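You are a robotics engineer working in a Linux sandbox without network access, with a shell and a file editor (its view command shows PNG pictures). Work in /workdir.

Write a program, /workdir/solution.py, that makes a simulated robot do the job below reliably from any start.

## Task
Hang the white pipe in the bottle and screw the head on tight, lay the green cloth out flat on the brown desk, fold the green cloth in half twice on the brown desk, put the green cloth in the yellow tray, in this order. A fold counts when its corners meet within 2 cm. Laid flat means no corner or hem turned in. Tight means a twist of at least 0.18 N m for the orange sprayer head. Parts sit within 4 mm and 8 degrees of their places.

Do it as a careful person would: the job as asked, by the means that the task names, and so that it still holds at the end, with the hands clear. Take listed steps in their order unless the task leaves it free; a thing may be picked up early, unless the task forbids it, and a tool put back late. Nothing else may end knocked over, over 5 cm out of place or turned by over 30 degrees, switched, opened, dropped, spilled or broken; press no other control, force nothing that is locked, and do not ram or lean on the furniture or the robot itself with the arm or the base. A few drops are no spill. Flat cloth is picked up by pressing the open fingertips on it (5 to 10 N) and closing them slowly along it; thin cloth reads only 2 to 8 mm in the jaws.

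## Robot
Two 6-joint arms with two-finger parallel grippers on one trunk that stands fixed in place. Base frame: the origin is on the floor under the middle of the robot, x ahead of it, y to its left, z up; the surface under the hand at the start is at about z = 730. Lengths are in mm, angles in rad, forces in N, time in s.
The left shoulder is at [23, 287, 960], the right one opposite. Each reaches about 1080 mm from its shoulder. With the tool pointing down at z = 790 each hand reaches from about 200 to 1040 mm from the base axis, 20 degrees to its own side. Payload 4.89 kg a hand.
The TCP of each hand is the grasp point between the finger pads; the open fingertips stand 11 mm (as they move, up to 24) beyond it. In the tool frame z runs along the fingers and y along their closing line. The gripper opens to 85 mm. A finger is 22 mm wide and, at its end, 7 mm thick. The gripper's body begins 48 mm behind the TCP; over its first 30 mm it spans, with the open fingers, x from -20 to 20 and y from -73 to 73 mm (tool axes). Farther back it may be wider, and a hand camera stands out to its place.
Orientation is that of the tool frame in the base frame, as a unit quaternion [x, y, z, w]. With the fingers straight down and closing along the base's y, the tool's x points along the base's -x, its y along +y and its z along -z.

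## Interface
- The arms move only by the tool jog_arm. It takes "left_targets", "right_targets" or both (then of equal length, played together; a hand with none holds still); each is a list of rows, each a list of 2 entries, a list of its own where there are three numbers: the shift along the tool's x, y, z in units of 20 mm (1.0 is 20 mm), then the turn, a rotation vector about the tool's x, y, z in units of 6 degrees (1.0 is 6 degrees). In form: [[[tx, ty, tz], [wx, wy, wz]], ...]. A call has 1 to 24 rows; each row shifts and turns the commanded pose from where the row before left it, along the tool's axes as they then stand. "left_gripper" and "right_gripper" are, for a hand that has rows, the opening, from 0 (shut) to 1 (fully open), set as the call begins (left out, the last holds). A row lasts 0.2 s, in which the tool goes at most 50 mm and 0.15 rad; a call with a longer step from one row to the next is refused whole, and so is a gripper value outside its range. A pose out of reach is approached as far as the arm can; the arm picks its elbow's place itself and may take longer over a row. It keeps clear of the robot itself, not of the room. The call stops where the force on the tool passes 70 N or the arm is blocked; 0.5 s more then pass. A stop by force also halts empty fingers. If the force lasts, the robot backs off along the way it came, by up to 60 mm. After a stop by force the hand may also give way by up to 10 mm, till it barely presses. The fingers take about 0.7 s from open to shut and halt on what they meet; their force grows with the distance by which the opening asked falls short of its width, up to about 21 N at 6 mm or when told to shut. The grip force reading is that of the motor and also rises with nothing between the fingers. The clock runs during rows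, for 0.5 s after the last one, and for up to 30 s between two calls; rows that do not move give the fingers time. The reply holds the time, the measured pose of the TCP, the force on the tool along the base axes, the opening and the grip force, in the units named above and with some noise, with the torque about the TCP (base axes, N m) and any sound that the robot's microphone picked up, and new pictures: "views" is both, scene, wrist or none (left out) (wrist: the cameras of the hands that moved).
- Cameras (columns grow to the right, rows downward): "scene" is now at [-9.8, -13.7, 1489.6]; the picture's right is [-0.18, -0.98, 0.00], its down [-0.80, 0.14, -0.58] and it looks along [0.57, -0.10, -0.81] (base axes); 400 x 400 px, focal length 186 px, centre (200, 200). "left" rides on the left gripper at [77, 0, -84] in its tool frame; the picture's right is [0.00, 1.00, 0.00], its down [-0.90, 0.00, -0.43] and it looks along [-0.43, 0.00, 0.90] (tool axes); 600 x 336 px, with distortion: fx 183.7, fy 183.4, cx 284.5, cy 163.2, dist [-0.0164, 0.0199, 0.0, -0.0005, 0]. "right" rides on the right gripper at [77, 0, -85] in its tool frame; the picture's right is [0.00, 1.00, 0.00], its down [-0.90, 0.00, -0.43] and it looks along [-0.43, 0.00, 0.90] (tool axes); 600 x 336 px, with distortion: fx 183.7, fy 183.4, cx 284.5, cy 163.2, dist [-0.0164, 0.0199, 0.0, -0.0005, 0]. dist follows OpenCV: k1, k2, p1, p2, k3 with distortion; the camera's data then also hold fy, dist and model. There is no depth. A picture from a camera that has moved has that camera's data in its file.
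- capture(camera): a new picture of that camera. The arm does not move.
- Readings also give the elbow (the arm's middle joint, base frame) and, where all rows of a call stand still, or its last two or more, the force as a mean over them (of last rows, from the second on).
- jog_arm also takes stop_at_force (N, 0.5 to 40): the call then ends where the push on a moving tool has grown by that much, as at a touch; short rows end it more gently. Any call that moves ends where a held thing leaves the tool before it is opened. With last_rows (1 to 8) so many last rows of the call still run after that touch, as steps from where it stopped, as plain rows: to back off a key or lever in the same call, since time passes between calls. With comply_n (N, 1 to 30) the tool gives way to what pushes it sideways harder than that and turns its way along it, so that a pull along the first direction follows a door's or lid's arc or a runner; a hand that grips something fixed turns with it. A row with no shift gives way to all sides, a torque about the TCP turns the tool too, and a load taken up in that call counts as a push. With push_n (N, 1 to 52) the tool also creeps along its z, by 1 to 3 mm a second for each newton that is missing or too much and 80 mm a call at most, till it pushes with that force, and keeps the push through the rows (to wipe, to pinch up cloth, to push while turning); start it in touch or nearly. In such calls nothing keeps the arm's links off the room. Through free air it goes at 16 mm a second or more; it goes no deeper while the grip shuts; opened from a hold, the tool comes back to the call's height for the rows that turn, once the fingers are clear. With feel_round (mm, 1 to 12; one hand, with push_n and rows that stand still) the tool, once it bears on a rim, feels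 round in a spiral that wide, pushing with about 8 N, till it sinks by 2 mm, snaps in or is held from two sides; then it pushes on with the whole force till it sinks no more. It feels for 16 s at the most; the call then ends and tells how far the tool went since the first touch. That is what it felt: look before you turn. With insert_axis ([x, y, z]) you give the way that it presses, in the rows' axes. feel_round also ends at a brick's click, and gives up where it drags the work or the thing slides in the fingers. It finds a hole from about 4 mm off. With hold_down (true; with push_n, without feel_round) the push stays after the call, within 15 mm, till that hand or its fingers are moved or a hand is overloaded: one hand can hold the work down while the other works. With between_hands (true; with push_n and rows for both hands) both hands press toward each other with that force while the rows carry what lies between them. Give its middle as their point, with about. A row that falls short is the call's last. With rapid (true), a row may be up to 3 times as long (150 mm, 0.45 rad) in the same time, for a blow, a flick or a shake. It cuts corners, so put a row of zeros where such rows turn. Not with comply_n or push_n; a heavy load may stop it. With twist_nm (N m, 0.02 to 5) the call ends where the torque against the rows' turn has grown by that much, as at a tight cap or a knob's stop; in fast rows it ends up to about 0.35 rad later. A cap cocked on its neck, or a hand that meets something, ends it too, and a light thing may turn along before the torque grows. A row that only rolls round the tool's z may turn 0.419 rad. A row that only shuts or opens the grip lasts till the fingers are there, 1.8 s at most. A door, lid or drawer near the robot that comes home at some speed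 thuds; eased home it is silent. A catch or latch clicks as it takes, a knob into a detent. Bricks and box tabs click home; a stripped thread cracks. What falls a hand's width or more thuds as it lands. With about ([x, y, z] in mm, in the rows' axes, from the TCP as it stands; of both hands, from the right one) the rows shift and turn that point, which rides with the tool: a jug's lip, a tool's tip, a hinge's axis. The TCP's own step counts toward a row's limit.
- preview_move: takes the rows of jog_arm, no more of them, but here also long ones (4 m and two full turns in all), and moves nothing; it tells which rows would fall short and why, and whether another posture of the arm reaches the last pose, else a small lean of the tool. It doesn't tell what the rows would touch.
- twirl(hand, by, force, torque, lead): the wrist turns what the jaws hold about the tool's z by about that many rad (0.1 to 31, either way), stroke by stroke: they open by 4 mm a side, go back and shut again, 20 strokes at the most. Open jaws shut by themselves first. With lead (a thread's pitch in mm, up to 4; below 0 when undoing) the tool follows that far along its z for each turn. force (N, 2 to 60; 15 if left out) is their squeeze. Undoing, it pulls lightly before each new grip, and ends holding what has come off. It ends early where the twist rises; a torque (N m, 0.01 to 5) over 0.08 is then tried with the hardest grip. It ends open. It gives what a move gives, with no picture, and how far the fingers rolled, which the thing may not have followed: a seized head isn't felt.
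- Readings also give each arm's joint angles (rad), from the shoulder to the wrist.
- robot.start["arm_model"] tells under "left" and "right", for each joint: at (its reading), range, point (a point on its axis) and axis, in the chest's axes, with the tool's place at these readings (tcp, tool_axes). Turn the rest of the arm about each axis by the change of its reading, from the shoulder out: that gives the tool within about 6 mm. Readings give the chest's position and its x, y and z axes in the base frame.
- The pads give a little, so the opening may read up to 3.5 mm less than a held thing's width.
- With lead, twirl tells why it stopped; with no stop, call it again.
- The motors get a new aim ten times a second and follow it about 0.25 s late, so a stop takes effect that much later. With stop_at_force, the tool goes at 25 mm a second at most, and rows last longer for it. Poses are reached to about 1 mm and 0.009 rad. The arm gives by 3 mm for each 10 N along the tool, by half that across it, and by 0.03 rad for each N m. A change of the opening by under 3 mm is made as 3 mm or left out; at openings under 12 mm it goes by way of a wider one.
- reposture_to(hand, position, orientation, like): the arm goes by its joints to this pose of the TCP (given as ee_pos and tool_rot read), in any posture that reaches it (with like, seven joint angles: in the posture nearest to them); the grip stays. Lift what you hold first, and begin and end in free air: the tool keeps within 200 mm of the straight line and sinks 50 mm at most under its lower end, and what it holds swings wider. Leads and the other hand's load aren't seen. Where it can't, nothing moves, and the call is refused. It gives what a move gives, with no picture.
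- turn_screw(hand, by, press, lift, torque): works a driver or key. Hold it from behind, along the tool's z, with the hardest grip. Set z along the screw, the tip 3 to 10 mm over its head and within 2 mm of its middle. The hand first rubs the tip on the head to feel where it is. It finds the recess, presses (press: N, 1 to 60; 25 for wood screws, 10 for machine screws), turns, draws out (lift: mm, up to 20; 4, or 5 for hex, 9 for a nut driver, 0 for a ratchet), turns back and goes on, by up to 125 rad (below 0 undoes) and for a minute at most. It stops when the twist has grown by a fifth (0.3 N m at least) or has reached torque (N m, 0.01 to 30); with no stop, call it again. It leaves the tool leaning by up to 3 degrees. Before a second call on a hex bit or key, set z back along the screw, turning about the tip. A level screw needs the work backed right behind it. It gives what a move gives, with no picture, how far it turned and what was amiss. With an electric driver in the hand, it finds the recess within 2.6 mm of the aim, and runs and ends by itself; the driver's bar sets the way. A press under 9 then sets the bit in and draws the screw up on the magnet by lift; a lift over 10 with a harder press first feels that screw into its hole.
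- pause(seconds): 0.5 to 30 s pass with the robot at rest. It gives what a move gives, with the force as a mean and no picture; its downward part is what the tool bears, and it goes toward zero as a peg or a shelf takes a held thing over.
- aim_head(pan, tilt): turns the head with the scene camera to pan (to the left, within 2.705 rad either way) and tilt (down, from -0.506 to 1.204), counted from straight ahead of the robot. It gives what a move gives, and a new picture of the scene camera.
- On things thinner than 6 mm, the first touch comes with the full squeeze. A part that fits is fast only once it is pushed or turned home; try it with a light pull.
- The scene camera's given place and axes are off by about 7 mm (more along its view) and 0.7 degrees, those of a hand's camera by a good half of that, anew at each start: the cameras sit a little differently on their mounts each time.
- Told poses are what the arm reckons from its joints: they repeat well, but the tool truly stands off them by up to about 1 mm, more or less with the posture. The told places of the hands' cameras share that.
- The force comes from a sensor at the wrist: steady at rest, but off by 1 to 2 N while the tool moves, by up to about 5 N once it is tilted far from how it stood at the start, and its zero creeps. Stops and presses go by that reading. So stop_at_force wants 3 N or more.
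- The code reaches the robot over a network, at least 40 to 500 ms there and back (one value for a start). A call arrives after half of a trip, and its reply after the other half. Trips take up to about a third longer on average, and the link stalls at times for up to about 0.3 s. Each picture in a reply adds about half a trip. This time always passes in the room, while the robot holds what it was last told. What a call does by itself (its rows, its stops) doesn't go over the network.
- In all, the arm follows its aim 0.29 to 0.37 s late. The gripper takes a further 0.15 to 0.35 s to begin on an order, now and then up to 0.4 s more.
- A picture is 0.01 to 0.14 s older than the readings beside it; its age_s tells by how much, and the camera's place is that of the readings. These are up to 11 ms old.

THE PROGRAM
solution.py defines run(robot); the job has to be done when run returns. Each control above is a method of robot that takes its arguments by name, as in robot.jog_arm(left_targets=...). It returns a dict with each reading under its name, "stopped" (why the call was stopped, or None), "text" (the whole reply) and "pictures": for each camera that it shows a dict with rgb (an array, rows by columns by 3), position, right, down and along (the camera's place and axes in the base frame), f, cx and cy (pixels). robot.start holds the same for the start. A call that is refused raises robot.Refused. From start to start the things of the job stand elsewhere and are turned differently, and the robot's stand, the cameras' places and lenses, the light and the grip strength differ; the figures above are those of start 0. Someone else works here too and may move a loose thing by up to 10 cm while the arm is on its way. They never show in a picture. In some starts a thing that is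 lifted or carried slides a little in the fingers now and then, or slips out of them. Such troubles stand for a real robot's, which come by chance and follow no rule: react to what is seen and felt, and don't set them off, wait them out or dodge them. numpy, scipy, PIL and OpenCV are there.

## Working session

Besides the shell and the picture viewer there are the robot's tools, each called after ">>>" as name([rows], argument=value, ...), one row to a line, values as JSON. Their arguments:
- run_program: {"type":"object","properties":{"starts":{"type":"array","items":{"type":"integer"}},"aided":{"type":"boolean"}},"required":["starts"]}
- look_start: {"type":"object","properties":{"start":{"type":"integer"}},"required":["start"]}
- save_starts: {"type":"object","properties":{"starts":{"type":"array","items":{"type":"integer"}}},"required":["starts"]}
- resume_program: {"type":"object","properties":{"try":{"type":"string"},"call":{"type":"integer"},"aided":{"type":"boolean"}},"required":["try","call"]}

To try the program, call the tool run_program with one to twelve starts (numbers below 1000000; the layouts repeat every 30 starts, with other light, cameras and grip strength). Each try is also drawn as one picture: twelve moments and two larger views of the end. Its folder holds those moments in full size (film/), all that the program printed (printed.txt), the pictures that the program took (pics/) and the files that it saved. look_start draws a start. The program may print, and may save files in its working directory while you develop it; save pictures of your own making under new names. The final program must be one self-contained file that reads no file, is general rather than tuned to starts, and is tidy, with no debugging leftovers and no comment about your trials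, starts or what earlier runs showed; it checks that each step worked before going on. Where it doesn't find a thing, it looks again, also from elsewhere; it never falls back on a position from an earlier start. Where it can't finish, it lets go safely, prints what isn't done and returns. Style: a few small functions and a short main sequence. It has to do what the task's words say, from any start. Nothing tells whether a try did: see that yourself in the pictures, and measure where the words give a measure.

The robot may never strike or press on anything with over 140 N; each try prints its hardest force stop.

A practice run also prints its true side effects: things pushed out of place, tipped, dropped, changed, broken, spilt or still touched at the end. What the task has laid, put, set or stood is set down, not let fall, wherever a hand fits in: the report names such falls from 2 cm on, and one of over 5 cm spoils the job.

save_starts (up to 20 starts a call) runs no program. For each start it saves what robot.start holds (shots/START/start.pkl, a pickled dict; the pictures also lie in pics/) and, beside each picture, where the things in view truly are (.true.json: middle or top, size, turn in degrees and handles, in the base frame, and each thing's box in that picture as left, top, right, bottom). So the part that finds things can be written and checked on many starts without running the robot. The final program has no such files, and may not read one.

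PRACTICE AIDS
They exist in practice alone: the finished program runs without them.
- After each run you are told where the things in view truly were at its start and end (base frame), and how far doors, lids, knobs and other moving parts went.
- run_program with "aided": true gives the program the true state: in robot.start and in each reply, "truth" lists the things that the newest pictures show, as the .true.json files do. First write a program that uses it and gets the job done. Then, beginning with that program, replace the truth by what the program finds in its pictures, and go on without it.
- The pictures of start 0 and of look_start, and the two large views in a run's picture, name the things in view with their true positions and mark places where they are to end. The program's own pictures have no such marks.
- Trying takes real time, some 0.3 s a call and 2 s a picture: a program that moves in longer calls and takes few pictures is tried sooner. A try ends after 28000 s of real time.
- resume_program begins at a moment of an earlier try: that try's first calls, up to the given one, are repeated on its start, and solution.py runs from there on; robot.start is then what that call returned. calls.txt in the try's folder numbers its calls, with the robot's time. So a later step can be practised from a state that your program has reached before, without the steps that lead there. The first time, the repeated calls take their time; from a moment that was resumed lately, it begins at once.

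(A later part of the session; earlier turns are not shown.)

View /workdir/tmp/m.png

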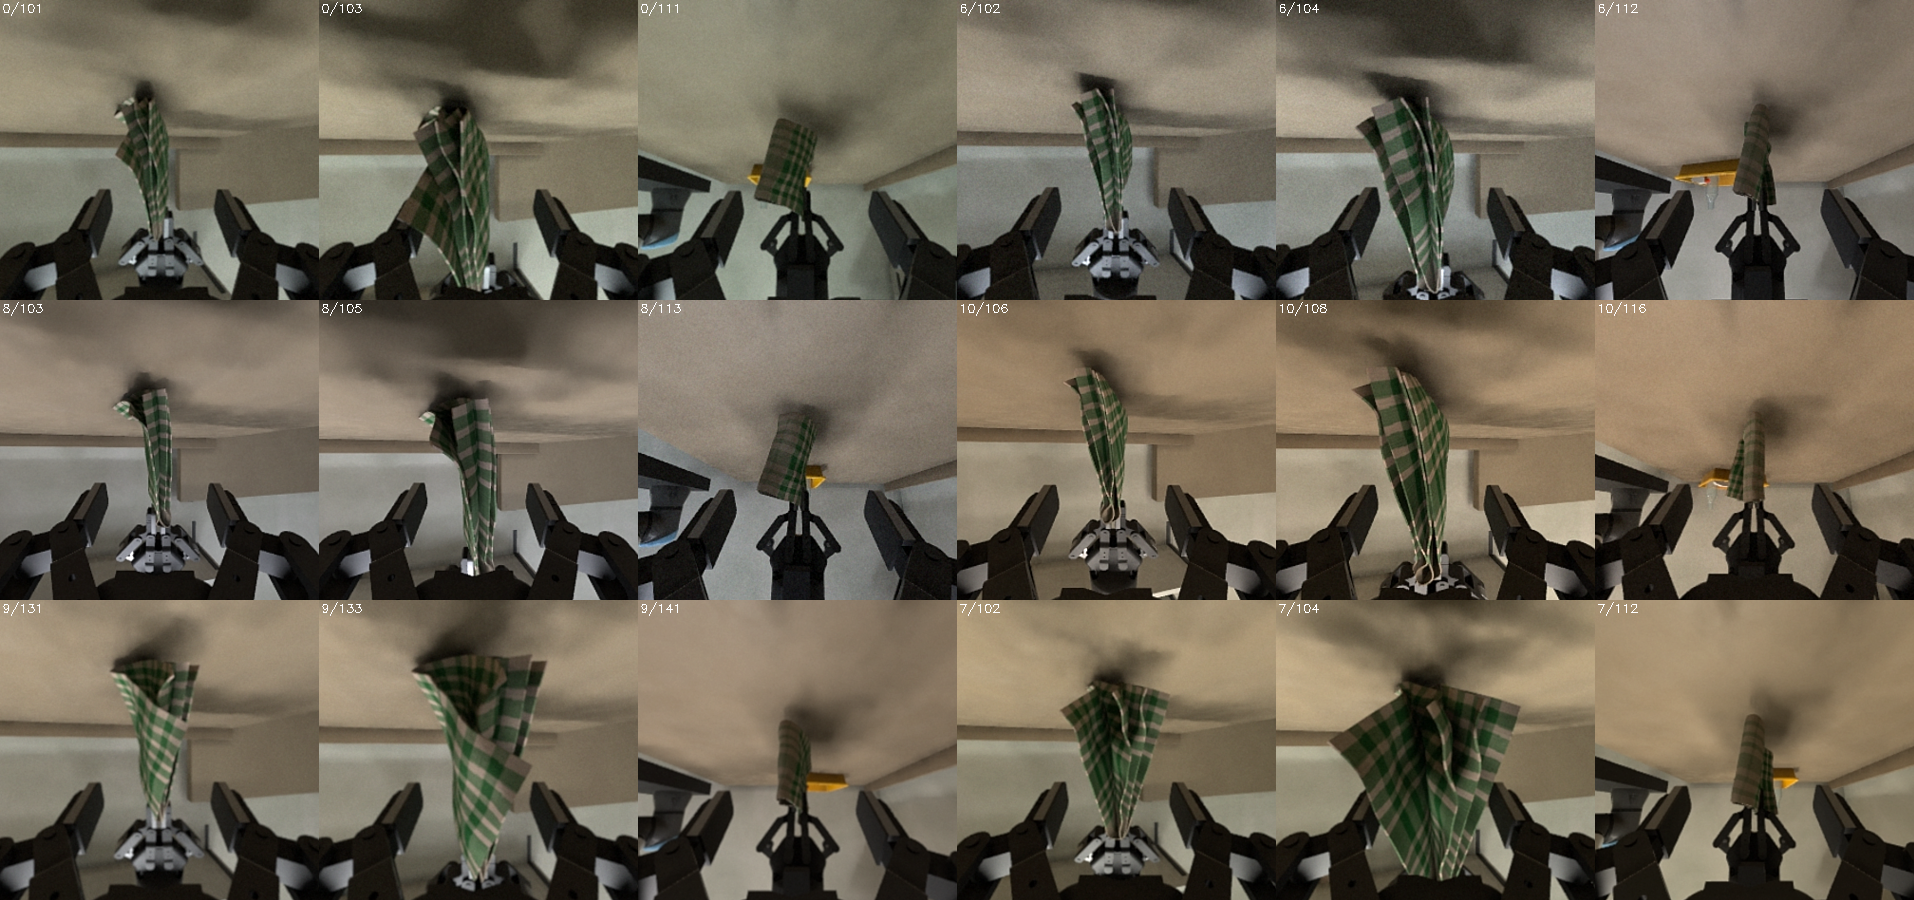

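```bash
cd /workdir/dev; ls; cat core.py
```

```text
arc.py
base.py
chain.py
cl.py
cloth.py
cloth_old.py
core.py
dbg.py
e1.py
e10.py
e11.py
e12.py
e13.py
e14.py
e15.py
e16.py
e17.py
e18.py
e19.py
e2.py
e20.py
e21.py
e22.py
e23.py
e24.py
e25.py
e26.py
e27.py
e28.py
e29.py
e3.py
e30.py
e31.py
e4.py
e5.py
e6.py
e7.py
e8.py
e9.py
ends.py
flat.py
kin_test.py
last.sh
lg.sh
mix.py
mk.sh
mont.py
ortho.py
pics.sh
pre.py
raw.py
see.py
seq.py
sheet.py
sq.sh
t_c.py
t_cal.py
t_cal2.py
t_cal3.py
t_f.py
t_first.py
t_flat.py
t_g.py
t_p.py
tlib.py
top.py
zc.py
from collections import namedtuple
from itertools import combinations

import cv2
import numpy as np
from scipy import ndimage
from scipy.optimize import least_squares
from scipy.spatial.transform import Rotation as Rot

UP = np.array([0.0, 0.0, 1.0])
HANDS = ("left", "right")
SIDE = {"left": 1, "right": -1}
STILL = [[0, 0, 0], [0, 0, 0]]
CAMERA_AT = np.array([77.0, 0.0, -84.5])
CAMERA_PITCH = 0.444


class Trouble(Exception):
    """A step that could not be done."""


def unit(v):
    v = np.asarray(v, float)
    return v / max(np.linalg.norm(v), 1e-9)


def dist(a, b):
    return float(np.linalg.norm(np.subtract(a, b)))


def way(angle):
    return np.array([np.cos(angle), np.sin(angle), 0.0])


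def bearing(v):
    return float(np.arctan2(v[1], v[0]))


def normal(direction):
    return np.cross(UP, direction)


def wrap(angle):
    return (angle + np.pi) % (2 * np.pi) - np.pi


def at(p, z):
    return np.array([p[0], p[1], z], float)


def turn(rotvec):
    return Rot.from_rotvec(rotvec).as_matrix()


def tool_down(heading, lean=(0, 0, 0)):
    """Fingers down, camera side towards `heading`; the wrist then leans over by the level vector `lean` (rad)."""
    return turn(np.cross(UP, lean)) @ np.column_stack([way(heading), -way(heading + np.pi / 2), -UP])


def heading_and_lean(R):
    """The inverse of tool_down."""
    back = -R[:, 2]
    lean = unit(back * [1, 1, 0]) * np.arccos(np.clip(back[2], -1, 1))
    return bearing(turn(-np.cross(UP, lean)) @ R[:, 0]), lean


def posture(hand, p, R):
    """For a tool pose: the arm's stretch, its last two joint angles, and the wrist's and forearm's ends."""
    base = np.array([60.0, 420.0 * SIDE[hand], 960.0])
    wrist = p - 242 * R[:, 2]
    w = wrist - base
    swing = bearing(w) + SIDE[hand] * np.arcsin(min(134 / np.hypot(w[0], w[1]), 1))
    across = way(swing + np.pi / 2)
    link = unit(np.cross(R[:, 2], across))
    forearm = wrist - 100 * link + 127 * SIDE[hand] * across
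    roll = np.arctan2(np.cross(-link, R[:, 0]) @ R[:, 2], -link @ R[:, 0])
    return dist(forearm, base), np.arccos(np.clip(R[:, 2] @ across, -1, 1)), roll, wrist, forearm


def reachable(hand, p, R):
    stretch, bend, roll, _, _ = posture(hand, p, R)
    return 230 < stretch < 800 and 0.3 < bend < np.pi - 0.3 and abs(roll) < 2.9


def glide(hand, start, end, n):
    """n poses from start to end, rolling the way that keeps the wrist inside its range."""
    (p0, R0), (p1, R1) = start, end
    (h0, lean0), (h1, lean1) = heading_and_lean(R0), heading_and_lean(R1)
    roll = posture(hand, p0, R0)[2] - posture(hand, p1, R1)[2]
    h1 = h0 + roll + wrap(h1 - h0 - roll)
    return [(p0 + (p1 - p0) * s, tool_down(h0 + (h1 - h0) * s, lean0 + (lean1 - lean0) * s))
            for s in np.arange(1, n + 1) / n]


def to_rows(start, poses):
    rows = []
    for (p0, R0), (p1, R1) in zip([start] + poses, poses):
        rows.append([(R0.T @ (p1 - p0) / 20).tolist(),
                     (Rot.from_matrix(R0.T @ R1).as_rotvec(degrees=True) / 6).tolist()])
    return rows


class Rig:
    """The robot with its newest readings, moved by poses in the base frame."""

    def __init__(self, robot):
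        self.robot = robot
        self.now = robot.start
        self.camera_shift = {hand: np.zeros(3) for hand in HANDS}

    def pose(self, hand):
        return np.array(self.now[hand + "_ee_pos"]), Rot.from_quat(self.now[hand + "_tool_rot"]).as_matrix()

    def width(self, hand):
        return self.now[hand + "_width"]

    def force(self, hand):
        return np.array(self.now[hand + "_ft_force"])

    def jog(self, rows, grip=None, **options):
        """Plays {hand: rows}; tells whether they ran to their end."""
        for hand, mm in (grip or {}).items():
            options[hand + "_gripper"] = float(np.clip(mm / 85, 0, 1))
        for first in range(0, len(next(iter(rows.values()))), 24):
            targets = {hand + "_targets": r[first:first + 24] for hand, r in rows.items()}
            self.now = self.robot.jog_arm(**targets, **options)
            if self.now["stopped"]:
                return False
        return True

    def travel(self, routes, step=40, grip=None, **options):
        """Moves the hands together through {hand: [(position, rotation or None), ...]}."""
        poses = {hand: [self.pose(hand)] for hand in routes}
        for goals in zip(*routes.values()):
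            legs, n = {}, 1
            for hand, (p, R) in zip(routes, goals):
                start = poses[hand][-1]
                legs[hand] = start, (np.asarray(p, float), start[1] if R is None else R)
                probe = np.array(to_rows(start, glide(hand, *legs[hand], 12)))
                shift, spin = 12 * np.linalg.norm(probe, axis=2).max(axis=0)
                n = max(n, int(np.ceil(max(shift * 20 / step, spin / 1.35))))
            for hand in routes:
                poses[hand] += glide(hand, *legs[hand], n)
        return self.jog({hand: to_rows(p[0], p[1:]) for hand, p in poses.items()}, grip, **options)

    def go(self, hand, p, R=None, grip=None, **options):
        return self.travel({hand: [(p, R)]}, grip=None if grip is None else {hand: grip}, **options)

    def shift(self, hand, by, **options):
        return self.go(hand, self.pose(hand)[0] + by, **options)

    def settle(self, hand, p, R, grip=None):
        """Goes to a pose and takes out what is left of the error."""
        self.go(hand, p, R, grip)
        self.go(hand, p, R)

    def grip(self, hand, mm, rows=1, **options):
        self.jog({hand: [STILL] * rows}, {hand: mm}, **options)
        return self.width(hand)

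    def look(self, hand):
        p, R = self.pose(hand)
        view = View(self.robot.capture(camera=hand)["pictures"][hand], R @ self.camera_shift[hand])
        for part in gripper_parts(self.width(hand)):
            view.hide(p + part @ R.T)
        return view

    def look_from(self, hand, eye, heading, pitch=0.0, grip=None):
        self.go(hand, *camera_pose(eye, heading, pitch), grip=grip)
        return self.look(hand)


def gripper_parts(opening):
    """Corner points of both fingers and the palm (tool frame)."""
    y, tip = opening / 2, 25 - 14 * (opening / 85) ** 3
    finger = np.array([[x, a, z] for x in (-14, 14) for a, z in
                       ((y - 2, tip), (y + 11, tip), (y + 40, tip - 52), (80, -62), (y - 4, -45))])
    return finger, finger * [1, -1, 1], lattice([-38, 38], [-45, 45], [-55, -70])


def camera_pose(eye, heading, pitch=0.0):
    """The tool pose that puts its camera at `eye`, looking `pitch` away from straight down."""
    R = tool_down(heading, way(heading) * (pitch - CAMERA_PITCH))
    return np.asarray(eye, float) - R @ CAMERA_AT, R


class View:
    """A picture and the geometry of its camera."""

    def __init__(self, picture, shift=0.0):
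        self.rgb = np.asarray(picture["rgb"])
        self.eye = np.array(picture["position"], float) + shift
        self.axes = np.array([picture["right"], picture["down"], picture["along"]], float)
        f = picture["f"]
        self.K = np.array([[f, 0, picture["cx"]], [0, picture.get("fy", f), picture["cy"]], [0, 0, 1]])
        self.lens = np.array(picture.get("dist", np.zeros(5)), float)
        self.clear = np.ones(self.rgb.shape[:2], np.float32)

    def pixels(self, points):
        c = (np.asarray(points, float) - self.eye) @ self.axes.T
        depth = np.maximum(c[..., 2], 1e-3)
        x, y = c[..., 0] / depth, c[..., 1] / depth
        k1, k2, p1, p2, k3 = self.lens
        r2 = np.minimum(x * x + y * y, 5.0)
        gain = 1 + r2 * (k1 + r2 * (k2 + r2 * k3))
        x, y = x * gain + 2 * p1 * x * y + p2 * (r2 + 2 * x * x), y * gain + p1 * (r2 + 2 * y * y) + 2 * p2 * x * y
        return np.stack([self.K[0, 0] * x + self.K[0, 2], self.K[1, 1] * y + self.K[1, 2]], -1)

    def hide(self, points):
        cv2.fillConvexPoly(self.clear, cv2.convexHull(self.pixels(points).astype(np.int32)), 0)

    def rays(self, pixels):
        xy = cv2.undistortPoints(np.asarray(pixels, float).reshape(-1, 1, 2), self.K, self.lens)[:, 0]
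        return np.column_stack([xy, np.ones(len(xy))]) @ self.axes

    def on_plane(self, pixels, z):
        rays = self.rays(pixels)
        return self.eye + rays * ((z - self.eye[2]) / rays[:, 2])[:, None]

    def sample(self, points, image=None):
        uv = np.clip(self.pixels(points), -1e4, 1e4).astype(np.float32)
        return cv2.remap(self.rgb if image is None else image, uv[..., 0], uv[..., 1], cv2.INTER_LINEAR)
```

```bash
cd /workdir/dev; cat see.py cloth.py
```

```text
# ---- Seeing

DESK = 730.0


def smooth(image, sigma):
    return cv2.GaussianBlur(np.asarray(image, np.float32), (0, 0), sigma)


def disc(radius):
    return cv2.getStructuringElement(cv2.MORPH_ELLIPSE, (2 * radius + 1,) * 2)


def lattice(*axes):
    return np.stack(np.meshgrid(*axes, indexing="ij"), -1).reshape(-1, len(axes))


def climb(score, start, steps, rounds=4):
    """The parameters near `start` with the best score; `score` rates many rows of parameters at once."""
    best, steps = np.array(start, float), np.array(steps, float)
    for _ in range(rounds):
        trials = best + lattice(*[np.arange(-3, 4)] * len(best)) * steps
        scores = score(trials)
        best, steps = trials[np.argmax(scores)], steps / 2.5
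    return best, float(scores.max())


def finger_outline(margin):
    """Points along the edges of both open finger pads, `margin` outside them (tool frame)."""
    x, y, z = 11 + margin, 42.5 - margin, 7.5 + margin
    edges = [([x, 44, z], [x, 47.5, z]), ([9, y, z], [-9, y, z]), ([-x, y, 5], [-x, y, -19])]
    half = np.vstack([np.linspace(a, b, 10) for a, b in edges])
    return np.vstack([half, half * [1, -1, 1]])


def camera_error(view, p, R):
    """How far the camera sits off its told place (tool frame), from where the open fingers show."""
    light = np.log(smooth(view.rgb.mean(2), 0.6) + 8)

    def contrast(shifts, margin=0.7, cap=2.0):
        outer, inner = (view.sample(p + (finger_outline(m) - shifts[:, None]) @ R.T, light) for m in (margin, -margin))
        return np.minimum(outer - inner, cap).mean(1)

    trials = lattice(np.arange(-11, 12), np.arange(-11, 12), np.arange(-18, 19, 1.5))
    return climb(contrast, trials[np.argmax(contrast(trials, 1.2, 0.5))], [0.5, 0.5, 0.8])[0]


class Plan:
    """A level square of the room as a view shows it from above; rows run along x, columns along y."""

    def __init__(self, view, centre, half, z, pitch):
        self.origin, self.pitch = at(centre, z) - [half, half, 0], pitch
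        n = int(2 * half / pitch) + 1
        self.points = self.place(np.indices((n, n)).transpose(1, 2, 0))
        self.rgb = view.sample(self.points).astype(np.float32)
        self.seen = view.sample(self.points, view.clear) > 0.99

    def place(self, cells):
        cells = np.asarray(cells, float)
        return self.origin + np.concatenate([cells, 0 * cells[..., :1]], -1) * self.pitch

    def read(self, image, points):
        cells = (np.asarray(points)[..., :2] - self.origin[:2]) / self.pitch
        return ndimage.map_coordinates(image, np.moveaxis(cells, -1, 0), order=1, output=np.float32)


def placed(shape, poses):
    """The flat points of `shape` moved by each of the poses (x, y, angle)."""
    c, s = np.cos(poses[:, 2:3]), np.sin(poses[:, 2:3])
    u, v = np.transpose(shape)[:2]
    return np.stack([poses[:, :1] + c * u - s * v, poses[:, 1:2] + s * u + c * v], -1)


def likeness(samples, pattern):
    """The correlation of each row of samples with a pattern."""
    samples = samples - samples.mean(-1, keepdims=True)
    return samples @ unit(pattern - pattern.mean()) / (np.linalg.norm(samples, axis=-1) + 1e-6)


Corner = namedtuple("Corner", "fit place sides")
Box = namedtuple("Box", "middle ahead left depth width")


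class Cloth:
    """The cloth as one view shows it: the desk points it covers, and those of its own corners that lie open."""

    def __init__(self, view, around):
        self.plan = plan = Plan(view, around, 330, DESK + 2, 2.0)
        rgb = smooth(plan.rgb, 0.5) + 4
        green, blue = np.log(rgb[..., 1] / rgb[..., 0]), np.log(rgb[..., 2] / rgb[..., 0])
        plain = plan.seen & (green < np.median(green[plan.seen]))
        green, blue = green - np.median(green[plain]), blue - np.median(blue[plain])
        green = (green - 0.6 * np.maximum(smooth(blue, 1), 0)) * plan.seen
        strong = smooth(green, 1.5) > 0.15
        self.found = strong.sum() > 150
        if self.found:
            self.green = green / np.percentile(green[strong], 80)
            self.mask = self.outline()
            self.points = plan.place(np.argwhere(self.mask))
            self.middle = self.points.mean(0)
            self.hull = cv2.convexHull(self.points[:, :2].astype(np.float32))

    def outline(self):
        mask = cv2.morphologyEx((smooth(self.green, 0.7) > 0.3).astype(np.uint8), cv2.MORPH_CLOSE, disc(3))
        labels, n = ndimage.label(mask)
        weight = ndimage.sum(self.green > 0.6, labels, np.arange(1, n + 1))
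        near = np.unique(labels[ndimage.distance_transform_edt(labels != 1 + np.argmax(weight)) < 42])
        mask = np.isin(labels, [k for k in near if k and weight[k - 1] > 15]).astype(np.uint8)
        return cv2.morphologyEx(mask, cv2.MORPH_CLOSE, disc(36))

    def corner_fit(self, poses, mirror):
        """How well the plaid fits a corner at each pose, the angle being that of the short side."""
        inside = lattice(np.arange(2, 48, 3.0), np.arange(2, 50, 3.0))
        rim = np.array([p for a in range(-8, 45, 6) for b in (-5, -11) for p in ((a, b), (b, a))])
        u, v = inside.T
        plaid = 0.7 * np.cos(2 * np.pi * (u - 15.5) / 16.3) * (u > 6) - np.cos(2 * np.pi * (v - 1.5) / 13.5)
        cloth, desk = (self.plan.read(self.green, placed(s * [1, mirror], poses)) for s in (inside, rim))
        return likeness(cloth, plaid) - 2 * np.maximum(desk - 0.1, 0).mean(1)

    def corners(self):
        """The open corners, best first, each with the ways along its short and its long side."""
        found = []
        edge = max(cv2.findContours(self.mask, cv2.RETR_EXTERNAL, cv2.CHAIN_APPROX_NONE)[0], key=len)
        for point in self.plan.place(cv2.approxPolyDP(edge, 4, True)[:, 0, ::-1]):
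            near = self.points[np.linalg.norm(self.points - point, axis=1) < 35]
            if len(near) > 420:
                continue
            for mirror in (1, -1):
                angle = bearing(near.mean(0) - point) - mirror * np.pi / 4
                trials = [*point[:2], angle] + lattice(*[np.arange(-12, 13, 3)] * 2, np.arange(-0.5, 0.55, 0.125))
                start = trials[np.argmax(self.corner_fit(trials, mirror))]
                pose, fit = climb(lambda poses: self.corner_fit(poses, mirror), start, [0.8, 0.8, 0.03], 1)
                corner = Corner(fit, at(pose, DESK), (way(pose[2]), way(pose[2] + mirror * np.pi / 2)))
                if not self.surrounds(corner.place + 15 * corner.sides[0] - 25 * corner.sides[1]):
                    found.append(corner)
        found.sort(key=lambda corner: -corner.fit)
        return [c for k, c in enumerate(found) if c.fit > 0.3 and all(dist(c.place, b.place) > 35 for b in found[:k])]

    def surrounds(self, point):
        return cv2.pointPolygonTest(self.hull, (float(point[0]), float(point[1])), False) > 0

    def tip(self, direction):
        """The outermost point of the cloth in a direction, and the way from there into the cloth."""
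        reach = self.points @ direction
        tip = self.points[reach > reach.max() - 2].mean(0)
        return tip, unit(self.points[np.linalg.norm(self.points - tip, axis=1) < 45].mean(0) - tip)

    def box(self):
        """The smallest rectangle round the cloth."""
        centre, (depth, width), degrees = cv2.minAreaRect(self.hull)
        ahead = way(np.radians(degrees))
        if abs(ahead[0]) < abs(ahead[1]):
            ahead, depth, width = normal(ahead), width, depth
        ahead = ahead * np.sign(ahead[0])
        return Box(at(centre, DESK), ahead, normal(ahead), depth, width)

    def gaps(self):
        """How far the cloth stays from each corner of its box."""
        return [np.linalg.norm(self.points[:, :2] - p, axis=1).min() for p in cv2.boxPoints(cv2.minAreaRect(self.hull))]

    def area(self):
        return len(self.points) * self.plan.pitch ** 2


# ---- The cloth

SIDES = (276.0, 314.0)
TOUCH = DESK + 25
X, Y = way(0), way(np.pi / 2)
PARK = {"left": ([430, 480, 1100], tool_down(np.pi)), "right": ([430, -300, 1100], tool_down(np.pi))}


def across(direction, prefer=np.pi):
    """The tool rotation whose jaws close along a level direction."""
    heading = bearing(direction) + np.pi / 2
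    return tool_down(min((heading, heading + np.pi), key=lambda h: abs(wrap(h - prefer))))


def turned(R, was, becomes):
    return turn(UP * wrap(bearing(becomes) - bearing(was))) @ R


def survey(rig, around, height=420, hand="left"):
    return Cloth(rig.look_from(hand, at(around, DESK + height), np.pi, 0.25, grip=85), around)


def touch_down(rig, spots, opening):
    """Sets the fingertips on the cloth at {hand: (point, rotation)}."""
    rig.travel({h: [(at(rig.pose(h)[0], max(rig.pose(h)[0][2], 860)), None), (at(p, 860), R), (at(p, TOUCH + 22), R)]
                for h, (p, R) in spots.items()}, grip={h: opening for h in spots})
    for hand, (p, R) in spots.items():
        rig.go(hand, at(p, TOUCH - 12), R, step=4, stop_at_force=4)


def lift(rig, hands, height=90):
    rig.travel({h: [(rig.pose(h)[0] + height * UP, None)] for h in hands})


def drag(rig, spots, by):
    """Slides the cloth along the desk under the shut fingers."""
    touch_down(rig, spots, 0)
    rig.travel({h: [(rig.pose(h)[0] + by, None)] for h in spots}, step=12, push_n=4)
    lift(rig, spots)


def pinch(rig, hand, p, R, opening=42, press=7):
    """Pinches up the cloth; tells whether the hand holds it."""
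    touch_down(rig, {hand: (p, R)}, opening)
    rig.grip(hand, 0, 5, push_n=press)
    rig.go(hand, rig.pose(hand)[0] + 8 * UP, grip=0, step=4)
    return rig.width(hand) > 0.5


def let_go(rig, hands, opening=50):
    rig.jog({h: [STILL] * 2 for h in hands}, {h: opening for h in hands})
    lift(rig, hands)


def trail(rig, y, R):
    """Lets the cloth hang from the left hand and draws it out along the desk."""
    path = [(-150, 430), (-130, 380), (30, 275), (160, 140), (235, 40)]
    rig.travel({"left": [(at(rig.pose("left")[0], 900), None)] + [([510, y + s, TOUCH + z], R) for s, z in path]}, step=28)


def hold_up(rig, turns, middle, span):
    """Lifts the cloth with both hands to `middle` and pulls it taut along y, by `span` at most; tells the span."""
    (left, _), (right, _) = starts = [rig.pose(h) for h in HANDS]
    half, centre = min(dist(left, right), span) * 0.47, (left + right) / 2
    swing, routes = bearing(left - right), {}
    for hand, start in zip(HANDS, starts):
        routes[hand] = [(at(centre, 0.3 * centre[2] + 0.7 * middle[2]) + SIDE[hand] * half * way(swing), None)]
        for s, (p, R) in zip((1 / 3, 2 / 3, 1), glide(hand, (at(centre, middle[2]), start[1]), (middle, turns[hand]), 3)):
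            routes[hand].append((p + SIDE[hand] * half * way(swing + s * wrap(np.pi / 2 - swing)), R))
    rig.travel(routes, step=25)
    if not rig.travel({h: [(middle + SIDE[h] * span / 2 * Y, None)] for h in HANDS}, step=3, stop_at_force=3):
        span = dist(rig.pose("left")[0], rig.pose("right")[0]) - 6
        rig.travel({h: [(middle + SIDE[h] * span / 2 * Y, None)] for h in HANDS})
    return span


def swing_rows(length):
    return np.array([(-145, 0), (140, -50), (105, -105), (80, -110), (40, -30)]) * [min(1, length / 220 + 0.1), (length - 5) / 295]


def fling(rig, hands, direction, length):
    """Swings the hanging cloth down so that it lands stretched out behind the hands."""
    ends = {h: at(rig.pose(h)[0] + (swing_rows(length)[:, 0].sum() + 30) * direction, TOUCH + 4) for h in hands}
    rig.jog({h: [[(rig.pose(h)[1].T @ (s * direction + z * UP) / 20).tolist(), [0, 0, 0]] for s, z in swing_rows(length)] for h in hands},
            rapid=True)
    rig.travel({h: [(p - 8 * direction + 5 * UP, None), (p, None)] for h, p in ends.items()}, step=15)


def fling_both(rig, y, turns, span, length, ahead, end=None):
    end = end or (740 if ahead > 0 else 380)
    span = hold_up(rig, turns, np.array([end - ahead * (swing_rows(length)[:, 0].sum() + 30), y, TOUCH + length + 30]), span)
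    log('span', span)
    fling(rig, HANDS, ahead * X, length)
    return span


def hem_spot(cloth, corner, k, gap):
    """The place to pinch a corner's side k, `gap` from the corner, and how far the hem strays from that side."""
    along, inward = corner.sides[k], corner.sides[1 - k]
    offsets = cloth.points - corner.place
    stray = []
    for s in (gap - 18, gap, gap + 18):
        depth = offsets[abs(offsets @ along - s) < 4] @ inward
        stray.append(depth.min() if len(depth) else 99)
    return corner.place + gap * along + (np.clip(stray[1], -15, 15) + 15) * inward, np.abs(stray).max()


def open_edges(corners):
    """The pairs of corners that share a side, best first: (corner for the left hand, for the right, side)."""
    pairs = []
    for pair in combinations([c for c in corners if c.fit > 0.5], 2):
        a, b = sorted(pair, key=lambda c: -c.place[1])
        chord = b.place - a.place
        for k in (0, 1):
            straight = min(a.sides[k] @ unit(chord), -b.sides[k] @ unit(chord))
            if straight > 0.8 and -60 < np.linalg.norm(chord) - SIDES[k] < 20 and a.sides[1 - k] @ b.sides[1 - k] > 0:
                pairs.append((a.fit + b.fit + straight + 0.3 * abs(unit(chord)[1]), (a, b, k)))
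    return [pair for _, pair in sorted(pairs, key=lambda pair: -pair[0])]
```

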